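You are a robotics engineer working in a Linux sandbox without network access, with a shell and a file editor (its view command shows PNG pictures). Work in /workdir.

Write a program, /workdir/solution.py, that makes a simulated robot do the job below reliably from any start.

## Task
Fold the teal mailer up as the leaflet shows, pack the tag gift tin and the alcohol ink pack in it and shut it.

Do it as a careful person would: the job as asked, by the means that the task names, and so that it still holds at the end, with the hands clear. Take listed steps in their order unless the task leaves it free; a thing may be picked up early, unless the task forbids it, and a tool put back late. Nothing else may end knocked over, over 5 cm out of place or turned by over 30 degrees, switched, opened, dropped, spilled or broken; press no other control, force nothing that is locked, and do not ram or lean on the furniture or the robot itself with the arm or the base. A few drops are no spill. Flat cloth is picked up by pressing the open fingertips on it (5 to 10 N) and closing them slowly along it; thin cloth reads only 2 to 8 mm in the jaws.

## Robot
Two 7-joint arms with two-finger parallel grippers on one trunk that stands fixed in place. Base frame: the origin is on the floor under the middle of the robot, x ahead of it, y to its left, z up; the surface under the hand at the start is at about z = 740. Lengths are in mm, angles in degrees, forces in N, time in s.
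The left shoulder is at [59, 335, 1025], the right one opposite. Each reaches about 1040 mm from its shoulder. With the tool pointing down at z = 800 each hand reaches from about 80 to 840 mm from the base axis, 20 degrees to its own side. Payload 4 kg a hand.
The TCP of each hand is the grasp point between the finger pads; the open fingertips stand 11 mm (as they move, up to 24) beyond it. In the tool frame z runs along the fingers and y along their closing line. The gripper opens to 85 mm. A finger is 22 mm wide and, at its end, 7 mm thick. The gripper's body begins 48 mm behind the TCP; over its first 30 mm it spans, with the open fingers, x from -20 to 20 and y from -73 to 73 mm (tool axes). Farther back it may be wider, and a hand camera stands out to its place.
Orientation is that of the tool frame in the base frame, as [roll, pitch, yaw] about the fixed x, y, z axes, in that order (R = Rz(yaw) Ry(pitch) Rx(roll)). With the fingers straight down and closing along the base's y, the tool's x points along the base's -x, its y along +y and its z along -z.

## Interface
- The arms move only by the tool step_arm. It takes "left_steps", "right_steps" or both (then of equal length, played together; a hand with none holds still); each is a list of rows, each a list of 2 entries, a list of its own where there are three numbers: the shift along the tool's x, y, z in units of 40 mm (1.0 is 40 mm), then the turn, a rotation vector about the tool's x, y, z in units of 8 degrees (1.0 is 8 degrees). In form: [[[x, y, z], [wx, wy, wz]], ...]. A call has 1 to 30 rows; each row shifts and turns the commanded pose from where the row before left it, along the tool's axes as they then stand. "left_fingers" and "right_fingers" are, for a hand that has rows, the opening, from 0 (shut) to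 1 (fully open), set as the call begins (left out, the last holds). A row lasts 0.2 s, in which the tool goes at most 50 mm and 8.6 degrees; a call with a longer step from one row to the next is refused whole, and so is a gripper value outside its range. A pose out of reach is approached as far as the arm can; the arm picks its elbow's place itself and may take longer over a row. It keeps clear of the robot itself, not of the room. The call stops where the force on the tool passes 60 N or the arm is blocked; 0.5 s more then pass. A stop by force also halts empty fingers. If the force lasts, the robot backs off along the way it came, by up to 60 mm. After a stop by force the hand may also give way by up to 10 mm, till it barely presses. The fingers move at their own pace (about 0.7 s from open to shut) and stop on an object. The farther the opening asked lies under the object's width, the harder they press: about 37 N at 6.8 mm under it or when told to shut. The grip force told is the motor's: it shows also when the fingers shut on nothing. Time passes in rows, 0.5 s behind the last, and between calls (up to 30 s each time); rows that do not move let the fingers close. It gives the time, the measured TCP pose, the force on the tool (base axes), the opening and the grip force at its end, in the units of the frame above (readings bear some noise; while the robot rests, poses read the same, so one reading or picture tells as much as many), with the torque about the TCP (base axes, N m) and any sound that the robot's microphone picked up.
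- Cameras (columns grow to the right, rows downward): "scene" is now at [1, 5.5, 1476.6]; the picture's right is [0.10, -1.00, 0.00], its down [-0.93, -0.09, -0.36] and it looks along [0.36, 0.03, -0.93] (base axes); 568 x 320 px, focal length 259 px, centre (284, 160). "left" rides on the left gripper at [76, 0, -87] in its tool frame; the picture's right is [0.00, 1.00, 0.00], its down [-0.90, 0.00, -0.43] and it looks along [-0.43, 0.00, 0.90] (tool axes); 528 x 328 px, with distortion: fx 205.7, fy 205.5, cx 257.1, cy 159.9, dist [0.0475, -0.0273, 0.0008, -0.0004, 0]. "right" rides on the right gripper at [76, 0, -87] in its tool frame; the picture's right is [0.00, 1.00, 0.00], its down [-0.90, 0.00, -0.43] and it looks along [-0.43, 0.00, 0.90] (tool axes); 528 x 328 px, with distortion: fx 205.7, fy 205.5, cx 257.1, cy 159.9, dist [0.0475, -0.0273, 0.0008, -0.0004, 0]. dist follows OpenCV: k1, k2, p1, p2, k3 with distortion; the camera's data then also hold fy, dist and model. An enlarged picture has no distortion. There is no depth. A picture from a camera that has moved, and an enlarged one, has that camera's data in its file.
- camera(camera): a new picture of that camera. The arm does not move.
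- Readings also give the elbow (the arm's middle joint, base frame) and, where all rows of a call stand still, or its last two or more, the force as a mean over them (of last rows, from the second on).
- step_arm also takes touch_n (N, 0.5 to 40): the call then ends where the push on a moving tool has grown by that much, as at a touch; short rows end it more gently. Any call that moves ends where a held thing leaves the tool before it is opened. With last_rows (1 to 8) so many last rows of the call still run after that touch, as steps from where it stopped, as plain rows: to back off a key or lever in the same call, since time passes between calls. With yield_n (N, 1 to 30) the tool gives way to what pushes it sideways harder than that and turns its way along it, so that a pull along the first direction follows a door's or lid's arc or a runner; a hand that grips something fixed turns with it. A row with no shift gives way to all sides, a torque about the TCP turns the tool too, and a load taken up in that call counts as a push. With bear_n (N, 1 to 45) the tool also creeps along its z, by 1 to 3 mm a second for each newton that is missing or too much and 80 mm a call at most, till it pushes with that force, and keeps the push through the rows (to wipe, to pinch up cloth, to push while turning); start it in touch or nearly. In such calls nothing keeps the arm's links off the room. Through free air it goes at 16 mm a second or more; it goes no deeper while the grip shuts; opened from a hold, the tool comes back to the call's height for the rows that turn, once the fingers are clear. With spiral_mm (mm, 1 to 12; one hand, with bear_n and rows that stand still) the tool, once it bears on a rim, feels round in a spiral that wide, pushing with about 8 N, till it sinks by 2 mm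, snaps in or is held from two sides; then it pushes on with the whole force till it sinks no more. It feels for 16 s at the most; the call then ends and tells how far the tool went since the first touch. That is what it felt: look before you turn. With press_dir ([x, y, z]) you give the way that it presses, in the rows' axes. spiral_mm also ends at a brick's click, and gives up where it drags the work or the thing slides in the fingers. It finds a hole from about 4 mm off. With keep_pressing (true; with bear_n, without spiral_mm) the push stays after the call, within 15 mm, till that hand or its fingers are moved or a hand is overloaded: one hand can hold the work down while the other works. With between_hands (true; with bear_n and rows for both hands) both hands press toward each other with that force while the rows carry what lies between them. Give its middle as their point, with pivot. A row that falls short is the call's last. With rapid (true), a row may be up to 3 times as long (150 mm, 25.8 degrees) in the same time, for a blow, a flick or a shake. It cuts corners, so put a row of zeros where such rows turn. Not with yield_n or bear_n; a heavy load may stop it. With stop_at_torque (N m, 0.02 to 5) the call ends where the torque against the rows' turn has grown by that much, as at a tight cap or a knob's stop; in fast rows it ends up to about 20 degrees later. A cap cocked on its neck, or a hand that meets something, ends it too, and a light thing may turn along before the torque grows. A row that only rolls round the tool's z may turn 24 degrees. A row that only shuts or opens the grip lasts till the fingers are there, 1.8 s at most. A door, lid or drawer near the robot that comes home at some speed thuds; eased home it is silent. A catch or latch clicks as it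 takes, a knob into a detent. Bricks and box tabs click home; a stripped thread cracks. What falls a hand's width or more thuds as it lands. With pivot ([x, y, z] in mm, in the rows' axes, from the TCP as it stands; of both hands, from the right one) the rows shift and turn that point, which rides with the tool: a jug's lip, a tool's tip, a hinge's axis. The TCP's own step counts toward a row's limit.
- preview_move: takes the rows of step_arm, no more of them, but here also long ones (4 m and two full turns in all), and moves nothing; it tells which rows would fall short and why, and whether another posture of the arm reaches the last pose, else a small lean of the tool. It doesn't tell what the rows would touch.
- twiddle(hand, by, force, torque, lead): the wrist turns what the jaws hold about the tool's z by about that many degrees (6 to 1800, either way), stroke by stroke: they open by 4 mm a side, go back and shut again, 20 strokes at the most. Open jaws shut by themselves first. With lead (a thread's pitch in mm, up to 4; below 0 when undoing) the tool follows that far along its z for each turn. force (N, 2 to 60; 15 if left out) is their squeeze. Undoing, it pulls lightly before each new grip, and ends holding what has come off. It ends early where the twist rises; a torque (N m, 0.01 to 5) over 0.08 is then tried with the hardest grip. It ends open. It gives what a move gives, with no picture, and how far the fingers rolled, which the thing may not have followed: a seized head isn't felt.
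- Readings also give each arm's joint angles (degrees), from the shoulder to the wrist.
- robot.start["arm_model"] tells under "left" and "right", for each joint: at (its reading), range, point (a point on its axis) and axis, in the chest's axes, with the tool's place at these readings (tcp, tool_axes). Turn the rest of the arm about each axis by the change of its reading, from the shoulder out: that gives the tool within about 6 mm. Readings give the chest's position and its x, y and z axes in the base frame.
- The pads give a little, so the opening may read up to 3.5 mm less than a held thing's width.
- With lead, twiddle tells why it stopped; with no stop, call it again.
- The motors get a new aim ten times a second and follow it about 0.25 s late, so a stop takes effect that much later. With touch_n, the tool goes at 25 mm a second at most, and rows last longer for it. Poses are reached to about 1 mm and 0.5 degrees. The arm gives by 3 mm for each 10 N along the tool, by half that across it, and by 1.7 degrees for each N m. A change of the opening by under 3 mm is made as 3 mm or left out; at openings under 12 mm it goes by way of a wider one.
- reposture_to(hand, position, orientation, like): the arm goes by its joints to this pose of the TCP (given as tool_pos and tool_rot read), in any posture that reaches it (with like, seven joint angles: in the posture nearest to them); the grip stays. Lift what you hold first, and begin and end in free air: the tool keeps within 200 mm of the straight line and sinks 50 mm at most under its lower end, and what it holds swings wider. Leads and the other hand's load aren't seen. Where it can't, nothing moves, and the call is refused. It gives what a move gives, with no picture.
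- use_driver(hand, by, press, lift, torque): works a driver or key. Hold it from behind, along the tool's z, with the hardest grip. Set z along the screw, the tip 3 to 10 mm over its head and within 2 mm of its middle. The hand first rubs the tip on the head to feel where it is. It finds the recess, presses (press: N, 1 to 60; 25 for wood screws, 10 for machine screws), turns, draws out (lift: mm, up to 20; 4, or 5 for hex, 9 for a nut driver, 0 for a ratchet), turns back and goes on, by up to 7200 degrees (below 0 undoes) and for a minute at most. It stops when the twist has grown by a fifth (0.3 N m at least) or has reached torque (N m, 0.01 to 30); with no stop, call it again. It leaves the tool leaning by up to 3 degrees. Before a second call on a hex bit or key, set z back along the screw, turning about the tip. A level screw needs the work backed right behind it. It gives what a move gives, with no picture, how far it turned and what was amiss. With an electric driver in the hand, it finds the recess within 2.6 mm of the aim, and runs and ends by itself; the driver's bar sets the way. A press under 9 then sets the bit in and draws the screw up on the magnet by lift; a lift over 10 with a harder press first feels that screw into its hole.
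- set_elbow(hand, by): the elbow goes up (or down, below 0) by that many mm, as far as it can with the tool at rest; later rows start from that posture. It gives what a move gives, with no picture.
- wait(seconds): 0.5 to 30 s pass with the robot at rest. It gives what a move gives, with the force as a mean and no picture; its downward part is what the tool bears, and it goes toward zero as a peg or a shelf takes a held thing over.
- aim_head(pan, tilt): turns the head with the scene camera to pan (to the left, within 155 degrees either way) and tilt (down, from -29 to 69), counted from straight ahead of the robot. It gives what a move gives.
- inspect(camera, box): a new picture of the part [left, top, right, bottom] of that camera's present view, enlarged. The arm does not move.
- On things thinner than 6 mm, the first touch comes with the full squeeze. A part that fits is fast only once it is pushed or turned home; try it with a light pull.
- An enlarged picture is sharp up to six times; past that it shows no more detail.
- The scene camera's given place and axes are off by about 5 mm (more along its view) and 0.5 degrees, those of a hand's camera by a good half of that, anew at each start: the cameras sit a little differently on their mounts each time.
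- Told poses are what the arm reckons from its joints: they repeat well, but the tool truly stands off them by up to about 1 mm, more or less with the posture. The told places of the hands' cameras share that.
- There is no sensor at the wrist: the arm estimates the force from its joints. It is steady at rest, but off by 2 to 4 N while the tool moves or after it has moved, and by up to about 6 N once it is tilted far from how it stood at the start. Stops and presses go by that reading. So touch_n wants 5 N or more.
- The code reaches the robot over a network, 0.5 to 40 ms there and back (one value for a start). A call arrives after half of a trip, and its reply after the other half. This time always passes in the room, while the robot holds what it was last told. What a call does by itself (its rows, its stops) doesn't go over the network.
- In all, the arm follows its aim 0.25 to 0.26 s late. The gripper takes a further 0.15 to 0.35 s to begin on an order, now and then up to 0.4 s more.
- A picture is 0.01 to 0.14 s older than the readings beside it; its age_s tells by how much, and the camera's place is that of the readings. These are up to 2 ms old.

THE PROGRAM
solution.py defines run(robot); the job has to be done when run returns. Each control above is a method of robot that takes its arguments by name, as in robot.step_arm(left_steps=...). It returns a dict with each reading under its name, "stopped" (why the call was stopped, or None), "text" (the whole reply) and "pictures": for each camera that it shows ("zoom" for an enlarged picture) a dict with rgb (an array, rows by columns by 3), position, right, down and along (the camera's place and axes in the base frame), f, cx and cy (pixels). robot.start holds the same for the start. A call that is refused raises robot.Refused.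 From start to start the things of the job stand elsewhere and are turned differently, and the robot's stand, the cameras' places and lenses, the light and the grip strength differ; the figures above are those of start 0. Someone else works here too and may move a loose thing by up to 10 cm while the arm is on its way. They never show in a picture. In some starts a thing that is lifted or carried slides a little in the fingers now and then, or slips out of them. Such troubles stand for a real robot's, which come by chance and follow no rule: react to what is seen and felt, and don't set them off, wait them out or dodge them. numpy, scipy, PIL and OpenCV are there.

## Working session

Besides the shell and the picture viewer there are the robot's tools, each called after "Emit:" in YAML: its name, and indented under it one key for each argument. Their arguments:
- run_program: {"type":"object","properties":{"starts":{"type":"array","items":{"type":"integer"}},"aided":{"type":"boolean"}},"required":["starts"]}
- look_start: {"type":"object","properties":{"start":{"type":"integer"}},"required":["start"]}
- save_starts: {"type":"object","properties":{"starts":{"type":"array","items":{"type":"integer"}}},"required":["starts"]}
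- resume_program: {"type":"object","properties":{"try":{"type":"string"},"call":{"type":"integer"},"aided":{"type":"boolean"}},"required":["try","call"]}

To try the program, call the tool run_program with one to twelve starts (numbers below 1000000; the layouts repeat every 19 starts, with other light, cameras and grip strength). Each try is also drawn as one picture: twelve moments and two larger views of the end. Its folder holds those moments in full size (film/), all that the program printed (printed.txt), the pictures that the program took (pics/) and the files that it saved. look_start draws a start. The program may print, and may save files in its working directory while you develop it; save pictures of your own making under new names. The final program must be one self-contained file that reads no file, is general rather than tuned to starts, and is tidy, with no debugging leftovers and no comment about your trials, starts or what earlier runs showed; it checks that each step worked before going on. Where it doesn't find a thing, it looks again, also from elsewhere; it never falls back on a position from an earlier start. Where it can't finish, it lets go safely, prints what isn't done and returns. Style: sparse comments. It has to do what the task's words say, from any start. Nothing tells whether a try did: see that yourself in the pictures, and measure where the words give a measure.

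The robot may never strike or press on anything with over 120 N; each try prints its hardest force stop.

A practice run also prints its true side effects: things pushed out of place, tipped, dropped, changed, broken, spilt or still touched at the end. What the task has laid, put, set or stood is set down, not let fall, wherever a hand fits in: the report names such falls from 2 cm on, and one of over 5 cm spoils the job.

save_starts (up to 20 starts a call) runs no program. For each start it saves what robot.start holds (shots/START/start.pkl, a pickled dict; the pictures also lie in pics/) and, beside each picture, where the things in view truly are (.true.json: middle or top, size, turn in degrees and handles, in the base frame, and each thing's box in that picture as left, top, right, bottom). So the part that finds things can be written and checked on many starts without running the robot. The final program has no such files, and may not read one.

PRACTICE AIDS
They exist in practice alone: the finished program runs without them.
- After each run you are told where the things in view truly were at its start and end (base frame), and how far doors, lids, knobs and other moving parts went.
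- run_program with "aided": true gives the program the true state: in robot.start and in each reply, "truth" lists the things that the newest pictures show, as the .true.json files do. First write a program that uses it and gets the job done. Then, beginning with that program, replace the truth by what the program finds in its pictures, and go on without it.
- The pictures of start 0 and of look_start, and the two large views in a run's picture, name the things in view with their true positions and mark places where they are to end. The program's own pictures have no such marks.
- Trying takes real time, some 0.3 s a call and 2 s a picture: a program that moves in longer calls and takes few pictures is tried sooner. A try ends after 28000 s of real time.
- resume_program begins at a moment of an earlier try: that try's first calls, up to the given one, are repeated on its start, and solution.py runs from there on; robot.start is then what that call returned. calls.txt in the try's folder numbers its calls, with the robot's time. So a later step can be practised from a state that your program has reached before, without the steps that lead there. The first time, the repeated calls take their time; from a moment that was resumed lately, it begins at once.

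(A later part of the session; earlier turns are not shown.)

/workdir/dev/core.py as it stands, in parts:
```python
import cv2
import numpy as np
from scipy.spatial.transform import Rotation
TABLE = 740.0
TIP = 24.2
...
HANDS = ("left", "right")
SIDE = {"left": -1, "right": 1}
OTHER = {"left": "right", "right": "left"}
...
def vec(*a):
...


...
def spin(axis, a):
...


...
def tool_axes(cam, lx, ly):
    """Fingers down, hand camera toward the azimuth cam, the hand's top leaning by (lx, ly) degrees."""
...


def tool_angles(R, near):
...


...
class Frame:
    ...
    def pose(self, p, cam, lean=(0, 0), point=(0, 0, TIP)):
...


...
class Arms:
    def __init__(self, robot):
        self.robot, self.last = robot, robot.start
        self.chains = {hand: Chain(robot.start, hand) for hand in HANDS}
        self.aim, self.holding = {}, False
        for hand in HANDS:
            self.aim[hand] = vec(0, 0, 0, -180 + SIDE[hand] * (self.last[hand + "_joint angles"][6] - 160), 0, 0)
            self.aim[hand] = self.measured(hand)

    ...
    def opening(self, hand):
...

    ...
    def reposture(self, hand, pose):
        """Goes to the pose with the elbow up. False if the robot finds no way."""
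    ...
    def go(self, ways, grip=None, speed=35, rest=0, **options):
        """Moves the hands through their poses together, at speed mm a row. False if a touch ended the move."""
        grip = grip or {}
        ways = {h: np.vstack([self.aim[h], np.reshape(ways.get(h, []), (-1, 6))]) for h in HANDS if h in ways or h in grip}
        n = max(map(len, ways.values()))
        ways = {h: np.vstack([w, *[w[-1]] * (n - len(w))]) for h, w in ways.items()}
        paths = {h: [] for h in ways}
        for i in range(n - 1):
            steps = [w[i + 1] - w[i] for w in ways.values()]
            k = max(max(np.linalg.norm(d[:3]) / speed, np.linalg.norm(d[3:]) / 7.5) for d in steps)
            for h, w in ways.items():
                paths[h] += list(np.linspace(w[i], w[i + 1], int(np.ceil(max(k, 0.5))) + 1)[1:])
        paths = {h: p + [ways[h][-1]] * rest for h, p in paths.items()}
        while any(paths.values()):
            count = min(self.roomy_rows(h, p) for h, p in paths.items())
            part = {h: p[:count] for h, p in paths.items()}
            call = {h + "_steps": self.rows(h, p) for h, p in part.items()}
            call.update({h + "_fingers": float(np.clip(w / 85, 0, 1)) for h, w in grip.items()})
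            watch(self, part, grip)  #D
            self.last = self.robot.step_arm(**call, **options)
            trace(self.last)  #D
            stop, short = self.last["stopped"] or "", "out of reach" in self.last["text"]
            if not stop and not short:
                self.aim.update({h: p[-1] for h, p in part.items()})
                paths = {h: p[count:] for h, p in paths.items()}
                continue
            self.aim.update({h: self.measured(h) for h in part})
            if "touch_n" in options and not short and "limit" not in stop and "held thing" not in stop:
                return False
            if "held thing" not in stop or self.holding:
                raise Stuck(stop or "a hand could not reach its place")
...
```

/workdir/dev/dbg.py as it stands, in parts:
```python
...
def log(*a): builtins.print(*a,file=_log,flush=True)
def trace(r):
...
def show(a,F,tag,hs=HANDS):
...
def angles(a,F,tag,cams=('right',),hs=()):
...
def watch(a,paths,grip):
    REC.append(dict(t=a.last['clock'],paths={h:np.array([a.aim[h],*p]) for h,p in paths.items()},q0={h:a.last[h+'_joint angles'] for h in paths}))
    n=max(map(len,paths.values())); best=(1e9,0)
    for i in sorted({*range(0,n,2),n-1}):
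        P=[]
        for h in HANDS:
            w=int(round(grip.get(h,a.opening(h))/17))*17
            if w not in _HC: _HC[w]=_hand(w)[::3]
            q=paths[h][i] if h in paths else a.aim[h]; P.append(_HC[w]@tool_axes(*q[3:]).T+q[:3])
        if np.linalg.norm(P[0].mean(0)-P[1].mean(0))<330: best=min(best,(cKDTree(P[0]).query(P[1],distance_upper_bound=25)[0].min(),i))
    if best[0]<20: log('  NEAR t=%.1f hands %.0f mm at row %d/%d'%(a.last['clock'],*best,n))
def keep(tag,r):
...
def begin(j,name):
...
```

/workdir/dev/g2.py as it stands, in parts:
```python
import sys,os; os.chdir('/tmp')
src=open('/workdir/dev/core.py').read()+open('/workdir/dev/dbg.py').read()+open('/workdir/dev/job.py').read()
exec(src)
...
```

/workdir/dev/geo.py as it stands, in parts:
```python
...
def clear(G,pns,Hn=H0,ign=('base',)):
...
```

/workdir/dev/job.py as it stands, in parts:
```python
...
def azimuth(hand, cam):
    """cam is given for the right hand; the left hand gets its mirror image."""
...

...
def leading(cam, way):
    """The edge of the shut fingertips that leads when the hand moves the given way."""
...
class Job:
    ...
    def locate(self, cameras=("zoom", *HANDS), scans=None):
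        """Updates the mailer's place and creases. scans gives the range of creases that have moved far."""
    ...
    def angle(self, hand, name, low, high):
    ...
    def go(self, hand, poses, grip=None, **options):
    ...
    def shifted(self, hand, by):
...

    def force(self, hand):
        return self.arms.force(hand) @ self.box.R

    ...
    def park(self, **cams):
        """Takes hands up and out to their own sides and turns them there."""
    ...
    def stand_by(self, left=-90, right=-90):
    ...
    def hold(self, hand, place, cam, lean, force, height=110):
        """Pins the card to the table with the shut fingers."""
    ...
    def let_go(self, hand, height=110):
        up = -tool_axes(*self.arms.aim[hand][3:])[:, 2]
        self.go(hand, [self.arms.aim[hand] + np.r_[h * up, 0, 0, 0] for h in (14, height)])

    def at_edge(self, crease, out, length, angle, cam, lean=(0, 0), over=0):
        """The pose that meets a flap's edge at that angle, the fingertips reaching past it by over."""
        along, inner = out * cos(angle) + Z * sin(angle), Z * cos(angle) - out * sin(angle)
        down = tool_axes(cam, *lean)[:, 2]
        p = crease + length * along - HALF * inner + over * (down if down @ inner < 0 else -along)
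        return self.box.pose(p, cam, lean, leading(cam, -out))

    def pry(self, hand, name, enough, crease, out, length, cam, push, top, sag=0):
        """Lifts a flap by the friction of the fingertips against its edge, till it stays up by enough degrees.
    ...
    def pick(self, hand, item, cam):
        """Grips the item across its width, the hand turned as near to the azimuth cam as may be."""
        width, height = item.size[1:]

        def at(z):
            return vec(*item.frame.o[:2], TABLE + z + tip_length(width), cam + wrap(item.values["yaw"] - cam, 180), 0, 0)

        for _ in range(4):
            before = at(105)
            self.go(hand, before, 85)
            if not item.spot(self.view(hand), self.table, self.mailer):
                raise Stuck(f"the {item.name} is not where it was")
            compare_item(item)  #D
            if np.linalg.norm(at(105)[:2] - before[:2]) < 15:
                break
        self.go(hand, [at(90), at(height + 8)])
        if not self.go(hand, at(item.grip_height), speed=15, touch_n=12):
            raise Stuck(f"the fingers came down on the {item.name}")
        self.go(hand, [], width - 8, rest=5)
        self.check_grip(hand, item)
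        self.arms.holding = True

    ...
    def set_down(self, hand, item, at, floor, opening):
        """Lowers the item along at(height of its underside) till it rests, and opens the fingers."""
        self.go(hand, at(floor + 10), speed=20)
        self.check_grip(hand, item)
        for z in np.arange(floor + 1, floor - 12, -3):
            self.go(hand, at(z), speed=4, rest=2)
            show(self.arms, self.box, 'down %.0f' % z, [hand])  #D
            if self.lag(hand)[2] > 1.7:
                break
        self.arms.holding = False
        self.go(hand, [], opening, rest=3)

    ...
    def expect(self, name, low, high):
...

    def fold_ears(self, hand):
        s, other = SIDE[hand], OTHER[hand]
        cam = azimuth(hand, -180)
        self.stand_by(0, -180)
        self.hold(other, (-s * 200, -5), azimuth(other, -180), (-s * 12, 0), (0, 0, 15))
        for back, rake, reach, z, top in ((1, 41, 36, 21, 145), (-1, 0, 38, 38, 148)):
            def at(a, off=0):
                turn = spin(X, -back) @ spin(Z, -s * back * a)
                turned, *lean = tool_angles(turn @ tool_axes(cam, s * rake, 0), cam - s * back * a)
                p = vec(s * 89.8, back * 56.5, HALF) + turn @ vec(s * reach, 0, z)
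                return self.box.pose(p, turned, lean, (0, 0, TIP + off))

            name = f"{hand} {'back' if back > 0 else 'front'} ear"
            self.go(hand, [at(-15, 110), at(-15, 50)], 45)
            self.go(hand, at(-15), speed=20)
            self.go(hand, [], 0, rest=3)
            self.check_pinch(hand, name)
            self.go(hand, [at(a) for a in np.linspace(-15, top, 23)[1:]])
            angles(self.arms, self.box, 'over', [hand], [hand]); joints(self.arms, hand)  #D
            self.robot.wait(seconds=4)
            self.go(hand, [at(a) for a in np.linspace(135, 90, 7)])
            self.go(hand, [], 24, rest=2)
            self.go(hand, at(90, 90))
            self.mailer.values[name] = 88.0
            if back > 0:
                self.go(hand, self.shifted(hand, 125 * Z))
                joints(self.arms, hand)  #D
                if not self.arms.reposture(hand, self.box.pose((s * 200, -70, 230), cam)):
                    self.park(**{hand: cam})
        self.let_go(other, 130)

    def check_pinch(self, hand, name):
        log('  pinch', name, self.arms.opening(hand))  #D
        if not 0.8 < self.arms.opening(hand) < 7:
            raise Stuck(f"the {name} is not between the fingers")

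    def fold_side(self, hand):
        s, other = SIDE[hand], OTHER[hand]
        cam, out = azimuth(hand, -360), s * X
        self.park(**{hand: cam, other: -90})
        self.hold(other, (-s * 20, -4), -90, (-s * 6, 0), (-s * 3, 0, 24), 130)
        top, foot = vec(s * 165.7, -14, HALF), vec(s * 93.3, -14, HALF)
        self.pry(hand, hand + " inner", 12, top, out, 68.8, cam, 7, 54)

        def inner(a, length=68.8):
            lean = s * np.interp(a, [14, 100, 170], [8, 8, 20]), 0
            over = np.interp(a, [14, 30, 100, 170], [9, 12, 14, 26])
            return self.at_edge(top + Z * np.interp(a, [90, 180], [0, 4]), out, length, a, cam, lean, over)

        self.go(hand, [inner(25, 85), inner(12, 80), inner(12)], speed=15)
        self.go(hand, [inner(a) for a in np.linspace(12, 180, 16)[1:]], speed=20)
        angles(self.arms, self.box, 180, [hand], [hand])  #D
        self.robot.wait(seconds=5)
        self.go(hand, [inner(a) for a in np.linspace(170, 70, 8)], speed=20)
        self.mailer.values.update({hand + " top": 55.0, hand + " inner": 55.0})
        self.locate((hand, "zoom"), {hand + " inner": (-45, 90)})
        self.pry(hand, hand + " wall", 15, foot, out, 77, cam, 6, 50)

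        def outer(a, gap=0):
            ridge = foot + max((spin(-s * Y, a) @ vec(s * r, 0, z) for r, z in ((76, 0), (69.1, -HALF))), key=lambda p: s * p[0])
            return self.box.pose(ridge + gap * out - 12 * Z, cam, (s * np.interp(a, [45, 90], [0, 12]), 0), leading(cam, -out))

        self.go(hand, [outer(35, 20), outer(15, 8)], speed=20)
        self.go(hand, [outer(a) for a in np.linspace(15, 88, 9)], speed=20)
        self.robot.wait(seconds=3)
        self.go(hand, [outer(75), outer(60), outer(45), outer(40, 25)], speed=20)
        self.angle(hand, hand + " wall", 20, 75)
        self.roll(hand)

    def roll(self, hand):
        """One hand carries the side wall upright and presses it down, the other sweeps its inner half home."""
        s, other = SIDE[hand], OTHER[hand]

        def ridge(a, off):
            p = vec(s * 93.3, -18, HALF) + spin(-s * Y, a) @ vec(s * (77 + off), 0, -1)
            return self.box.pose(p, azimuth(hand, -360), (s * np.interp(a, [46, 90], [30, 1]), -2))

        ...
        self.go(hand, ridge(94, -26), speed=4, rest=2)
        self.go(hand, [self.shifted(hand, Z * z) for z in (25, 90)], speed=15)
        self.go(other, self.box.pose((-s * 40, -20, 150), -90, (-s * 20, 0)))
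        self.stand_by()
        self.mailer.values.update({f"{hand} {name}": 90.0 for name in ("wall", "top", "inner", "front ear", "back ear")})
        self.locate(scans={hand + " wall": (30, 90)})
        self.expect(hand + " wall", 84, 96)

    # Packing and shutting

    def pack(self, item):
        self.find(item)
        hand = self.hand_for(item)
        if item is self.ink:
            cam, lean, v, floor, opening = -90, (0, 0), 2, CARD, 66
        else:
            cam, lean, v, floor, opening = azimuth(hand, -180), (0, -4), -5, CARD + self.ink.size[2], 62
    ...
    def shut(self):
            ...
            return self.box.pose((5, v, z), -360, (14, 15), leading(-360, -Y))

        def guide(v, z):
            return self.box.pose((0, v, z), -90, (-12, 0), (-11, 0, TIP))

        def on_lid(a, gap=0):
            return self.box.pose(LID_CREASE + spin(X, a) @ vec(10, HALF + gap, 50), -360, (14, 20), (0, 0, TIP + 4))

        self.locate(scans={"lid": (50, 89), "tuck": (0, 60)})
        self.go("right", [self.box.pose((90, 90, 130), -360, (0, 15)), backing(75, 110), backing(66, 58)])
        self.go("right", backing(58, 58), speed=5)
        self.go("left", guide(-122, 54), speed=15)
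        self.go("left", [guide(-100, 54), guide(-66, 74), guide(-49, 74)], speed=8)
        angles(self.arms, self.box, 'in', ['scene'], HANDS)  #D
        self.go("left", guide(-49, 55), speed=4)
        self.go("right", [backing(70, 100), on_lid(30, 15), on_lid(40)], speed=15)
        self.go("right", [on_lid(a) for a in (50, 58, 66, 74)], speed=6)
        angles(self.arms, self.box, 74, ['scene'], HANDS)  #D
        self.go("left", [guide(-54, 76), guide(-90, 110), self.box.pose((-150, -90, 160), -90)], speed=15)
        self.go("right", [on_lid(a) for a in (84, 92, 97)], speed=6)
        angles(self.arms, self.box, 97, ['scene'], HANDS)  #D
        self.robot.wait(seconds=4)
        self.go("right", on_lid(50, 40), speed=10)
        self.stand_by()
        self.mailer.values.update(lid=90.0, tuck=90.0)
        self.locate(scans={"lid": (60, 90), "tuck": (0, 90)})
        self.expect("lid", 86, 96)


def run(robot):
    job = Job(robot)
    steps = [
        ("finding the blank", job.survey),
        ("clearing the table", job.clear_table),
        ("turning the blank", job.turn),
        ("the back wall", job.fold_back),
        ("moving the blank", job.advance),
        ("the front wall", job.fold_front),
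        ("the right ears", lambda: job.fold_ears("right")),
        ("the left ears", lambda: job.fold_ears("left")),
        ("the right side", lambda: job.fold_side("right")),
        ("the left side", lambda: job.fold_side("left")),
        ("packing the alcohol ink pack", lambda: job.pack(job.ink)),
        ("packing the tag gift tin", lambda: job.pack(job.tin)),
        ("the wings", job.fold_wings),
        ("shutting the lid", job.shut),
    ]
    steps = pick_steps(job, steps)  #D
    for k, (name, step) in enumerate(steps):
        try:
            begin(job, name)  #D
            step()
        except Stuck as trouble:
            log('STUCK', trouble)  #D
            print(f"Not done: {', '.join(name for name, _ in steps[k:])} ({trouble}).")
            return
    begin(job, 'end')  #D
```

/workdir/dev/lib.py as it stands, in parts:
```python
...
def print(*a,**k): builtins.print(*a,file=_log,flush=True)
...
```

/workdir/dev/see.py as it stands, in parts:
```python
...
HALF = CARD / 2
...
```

View /workdir/runs/074_start10/film.png

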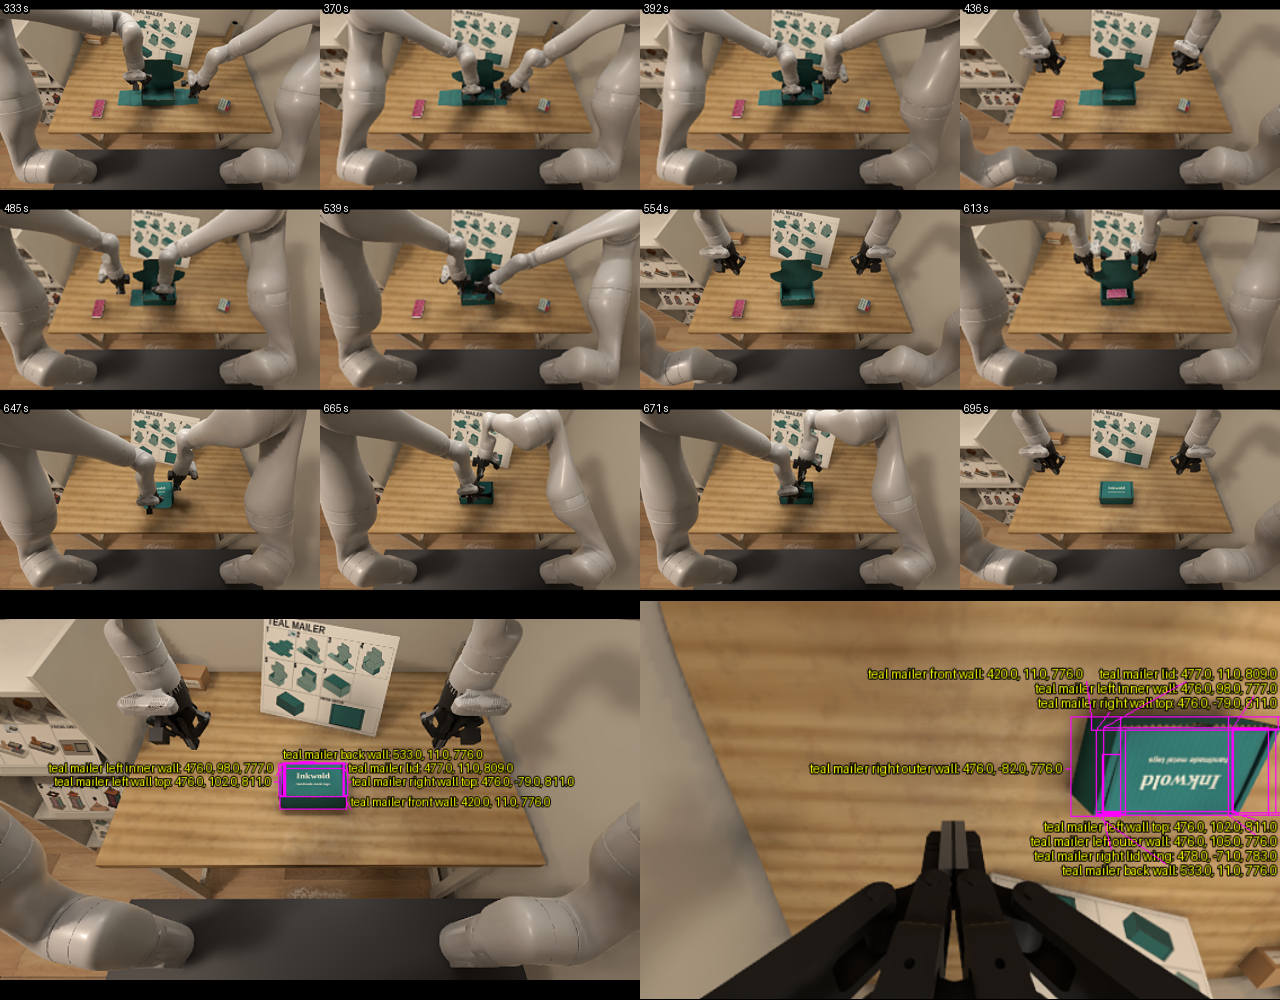

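```bash
cd /workdir; python3 - <<'E'
import sys; sys.path.insert(0,'dev'); from ed import ed
s=open('dev/job.py').read()
a=s.index('    def fold_ears(self, hand):'); b=s.index('    def check_pinch')
s=s[:a]+'''    def fold_ears(self, hand):
        s, other = SIDE[hand], OTHER[hand]
        cam, ears = azimuth(hand, -180), {f"{hand} back ear": (1, 41, 36, 21, 145), f"{hand} front ear": (-1, 0, 38, 38, 148)}
        self.stand_by(0, -180)
        self.hold(other, (-s * 200, -5), azimuth(other, -180), (-s * 12, 0), (0, 0, 15))
        for name, (back, rake, reach, z, top) in ears.items():
            def at(a, off=0):
                turn = spin(X, -back) @ spin(Z, -s * back * a)
                turned, *lean = tool_angles(turn @ tool_axes(cam, s * rake, 0), cam - s * back * a)
                p = vec(s * 89.8, back * 56.5, HALF) + turn @ vec(s * reach, 0, z)
                return self.box.pose(p, turned, lean, (0, 0, TIP + off))

            start = max(self.mailer.values[name], -15)
            if start > 68:
                continue
            self.go(hand, [at(start, 110), at(start, 50)], 45)
            self.go(hand, at(start), speed=20)
            self.go(hand, [], 0, rest=3)
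            self.check_pinch(hand, name)
            self.go(hand, [at(a) for a in np.linspace(start, top, 23)[1:]])
            angles(self.arms, self.box, 'over', [hand], [hand])  #D
            self.robot.wait(seconds=4)
            self.go(hand, [at(a) for a in np.linspace(135, 90, 7)])
            self.go(hand, [], 24, rest=2)
            self.go(hand, at(90, 90))
            self.mailer.values[name] = 85.0
            if back > 0:
                self.go(hand, self.shifted(hand, 125 * Z))
                if not self.arms.reposture(hand, self.box.pose((s * 200, -70, 230), cam)):
                    self.park(**{hand: cam})
        self.let_go(other, 130)
        self.stand_by()
        self.locate(scans=dict.fromkeys(ears, (-21, 90)))
        for name in ears:
            self.expect(name, 68, 112)

'''+s[b:]
a=s.index('    def fold_side(self, hand):'); b=s.index('    # Packing and shutting')
s=s[:a]+'''    def fold_side(self, hand):
        s, other = SIDE[hand], OTHER[hand]
        self.park(**{hand: azimuth(hand, -360), other: -90})
        self.hold(other, (-s * 20, -4), -90, (-s * 6, 0), (-s * 3, 0, 24), 130)
        if self.mailer.values[hand + " inner"] < 60:
            self.crease_inner(hand)
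        if self.mailer.values[hand + " wall"] < 36:
            self.raise_wall(hand)
        self.roll(hand)

    def crease_inner(self, hand):
        s, cam, name = SIDE[hand], azimuth(hand, -360), hand + " inner"
        crease = vec(s * 165.7, -14, HALF)
        self.pry(hand, name, 12, crease, s * X, 68.8, cam, 7, 54)

        def at(a, length=68.8):
            lean, over = np.interp(a, [100, 170], [8, 20]), np.interp(a, [14, 30, 100, 170], [9, 12, 14, 26])
            return self.at_edge(crease + Z * np.interp(a, [90, 180], [0, 4]), s * X, length, a, cam, (s * lean, 0), over)

        self.go(hand, [at(25, 85), at(12, 80), at(12)], speed=15)
        self.go(hand, [at(a) for a in np.linspace(12, 180, 16)[1:]], speed=20)
        angles(self.arms, self.box, 180, [hand], [hand])  #D
        self.robot.wait(seconds=5)
        self.go(hand, [at(a) for a in np.linspace(170, 70, 8)], speed=20)
        self.mailer.values.update({hand + " top": 10.0, name: 92.0})
        self.angle(hand, name, -4, 125)
        self.expect(name, 60, 130)

    def raise_wall(self, hand):
        s, cam, name = SIDE[hand], azimuth(hand, -360), hand + " wall"
        crease = vec(s * 93.3, -14, HALF)
        self.pry(hand, name, 13, crease, s * X, 77, cam, 6, 50)

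        def at(a, gap=0):
            ridge = max((spin(-s * Y, a) @ vec(s * r, 0, z) for r, z in ((76, 0), (69.1, -HALF))), key=lambda p: s * p[0])
            lean = s * np.interp(a, [45, 90], [0, 12]), 0
            return self.box.pose(crease + ridge + vec(s * gap, 0, -12), cam, lean, leading(cam, -s * X))

        self.go(hand, [at(35, 20), at(15, 8)], speed=20)
        self.go(hand, [at(a) for a in np.linspace(15, 88, 9)], speed=20)
        self.robot.wait(seconds=3)
        self.go(hand, [at(75), at(60), at(45), at(40, 25)], speed=20)
        self.mailer.values[name] = 46.0
        self.angle(hand, name, 1, 75)
        self.expect(name, 36, 80)

    def roll(self, hand):
        """One hand carries the side wall upright and presses it down, the other sweeps its inner half home.
        The box slides before the sweep, so each further push goes farther out."""
        s, other = SIDE[hand], OTHER[hand]
        start = min(self.mailer.values[hand + " wall"] + 4, 88)

        def ridge(a, off, slide=0):
            p = vec(s * (93.3 + slide), -18, HALF) + spin(-s * Y, a) @ vec(s * (77 + off), 0, -1)
            return self.box.pose(p, azimuth(hand, -360), (s * np.interp(a, [46, 90], [30, 1]), -2))

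        def sweep(a, slide=0, r=54):
            p = vec(s * (88 + slide), -5, 74) + spin(-s * Y, a) @ vec(-s * r, 0, HALF)
            return self.box.pose(p, -90, (-s * np.interp(a, [55, 85], [42, 48]), 0), leading(-90, s * X))

        self.go(hand, [ridge(start, 24), ridge(start, 6)], 0)
        self.go(hand, ridge(start, -4), speed=4)
        self.go(hand, [ridge(a, -4) for a in np.linspace(start, 90, 5)[1:]], speed=10)
        self.go(hand, ridge(90.5, -8), speed=4)
        angles(self.arms, self.box, 'press', [hand], [hand])  #D
        self.go(other, [self.shifted(other, 24 * Z), self.box.pose((-s * 25, -6, 90), -90, (-s * 15, 0)), sweep(-25, r=70), sweep(-8)])
        self.go(other, [sweep(a) for a in np.linspace(0, 76, 9)], speed=10)
        self.arms.clicks = 0
        for slide in (0, 5, 9, 13):
            self.arms.go({other: sweep(94, slide), hand: ridge(93, -9, slide)}, speed=4, rest=2)
            angles(self.arms, self.box, slide, [hand], HANDS)  #D
            for off in (-13, -17, -22):
                if self.arms.clicks < 2:
                    self.arms.go({other: sweep(95, slide), hand: ridge(94, off, slide)}, speed=3, rest=2)
                    show(self.arms, self.box, off)  #D
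            if self.arms.clicks >= 2:
                break
            self.go(hand, ridge(94, -9, slide), speed=5)
        self.go(other, [sweep(70), sweep(30)], speed=10)
        self.go(hand, ridge(94, -26, slide), speed=4, rest=2)
        self.go(hand, [self.shifted(hand, Z * z) for z in (25, 90)], speed=15)
        self.go(other, self.box.pose((-s * 40, -20, 150), -90, (-s * 20, 0)))
        self.stand_by()
        self.mailer.values.update({f"{hand} {name}": 90.0 for name in ("wall", "top", "inner", "front ear", "back ear")})
        self.locate(scans={hand + " wall": (30, 90)})
        self.expect(hand + " wall", 83, 97)

'''+s[b:]
a=s.index('    for k, (name, step) in enumerate(steps):')
s=s[:a]+'''    for k, (name, step) in enumerate(steps):
        begin(job, name)  #D
        trouble = job.attempt(step)
        if trouble:
            print(f"Not done: {', '.join(name for name, _ in steps[k:])} ({trouble}).")
            return
    begin(job, 'end')  #D
'''
open('dev/job.py','w').write(s)
ed('job','''    def at_edge(self''','''    def withdraw(self):
        """Sets down or lets go of what the hands have, and takes them clear."""
        for hand in HANDS:
            if self.arms.holding == hand and self.arms.last[hand + "_grip_force"] > 8:
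                self.go(hand, self.shifted(hand, (TABLE + TIP - self.arms.aim[hand][2]) * Z), speed=10, touch_n=7)
        self.arms.holding = None
        self.arms.go({}, {h: w + 15 for h in HANDS if (w := self.arms.opening(h)) > 0.8}, rest=4)
        low = [hand for hand in HANDS if self.arms.aim[hand][2] < TABLE + 220]
        self.arms.go({h: self.backed(h, 80) for h in low}, speed=12)
        self.stand_by()

    def attempt(self, step):
        """Tries the step up to four times. Returns what went wrong if it never worked."""
        for _ in range(4):
            try:
                return step()
            except (Stuck, self.robot.Refused) as error:
                trouble = str(error)
                log('STUCK', trouble)  #D
            for _ in range(3):
                with suppress(Stuck, self.robot.Refused):
                    self.withdraw()
                    break
        return trouble

    def at_edge(self''',
'''        up = -tool_axes(*self.arms.aim[hand][3:])[:, 2]
        self.go(hand, [self.arms.aim[hand] + np.r_[h * up, 0, 0, 0] for h in (14, height)])
''','''        self.go(hand, [self.backed(hand, 14), self.backed(hand, height)])
''','''    def force(self, hand):
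        return self.arms.force''','''    def backed(self, hand, by):
        return self.arms.aim[hand] - np.r_[by * tool_axes(*self.arms.aim[hand][3:])[:, 2], 0, 0, 0]

    def force(self, hand):
        return self.arms.force''',
'''self.arms.holding = True''','''self.arms.holding = hand''','''        self.arms.holding = False
        self.go(hand, [], opening''','''        self.arms.holding = None
        self.go(hand, [], opening''',
'''        self.locate(scans={"lid": (60, 90), "tuck": (0, 90)})
        self.expect("lid", 86, 96)''','''        self.locate(scans={"tuck": (0, 90), "lid": (60, 90)})
        self.expect("lid", 82, 98)
        self.expect("tuck", 75, 105)''',
'''        self.locate(scans={"lid": (50, 89), "tuck": (0, 60)})''','''        self.locate(scans={"lid": (50, 89), "tuck": (0, 75)})''')
ed('core','''self.aim, self.holding = {}, False''','''self.aim, self.holding, self.clicks = {}, None, 0''',
'''            trace(self.last)  #D
            stop,''','''            trace(self.last)  #D
            self.clicks += self.last["text"].count("click")
            stop,''','''        n = max(map(len, ways.values()))''','''        n = max(map(len, ways.values()), default=0)''',
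'''import cv2
''','''from contextlib import suppress

import cv2
''')
ed('dbg',"if best[0]<20:","if best[0]<1.5:")
E
dev/mk
```

```text
(no output)
```

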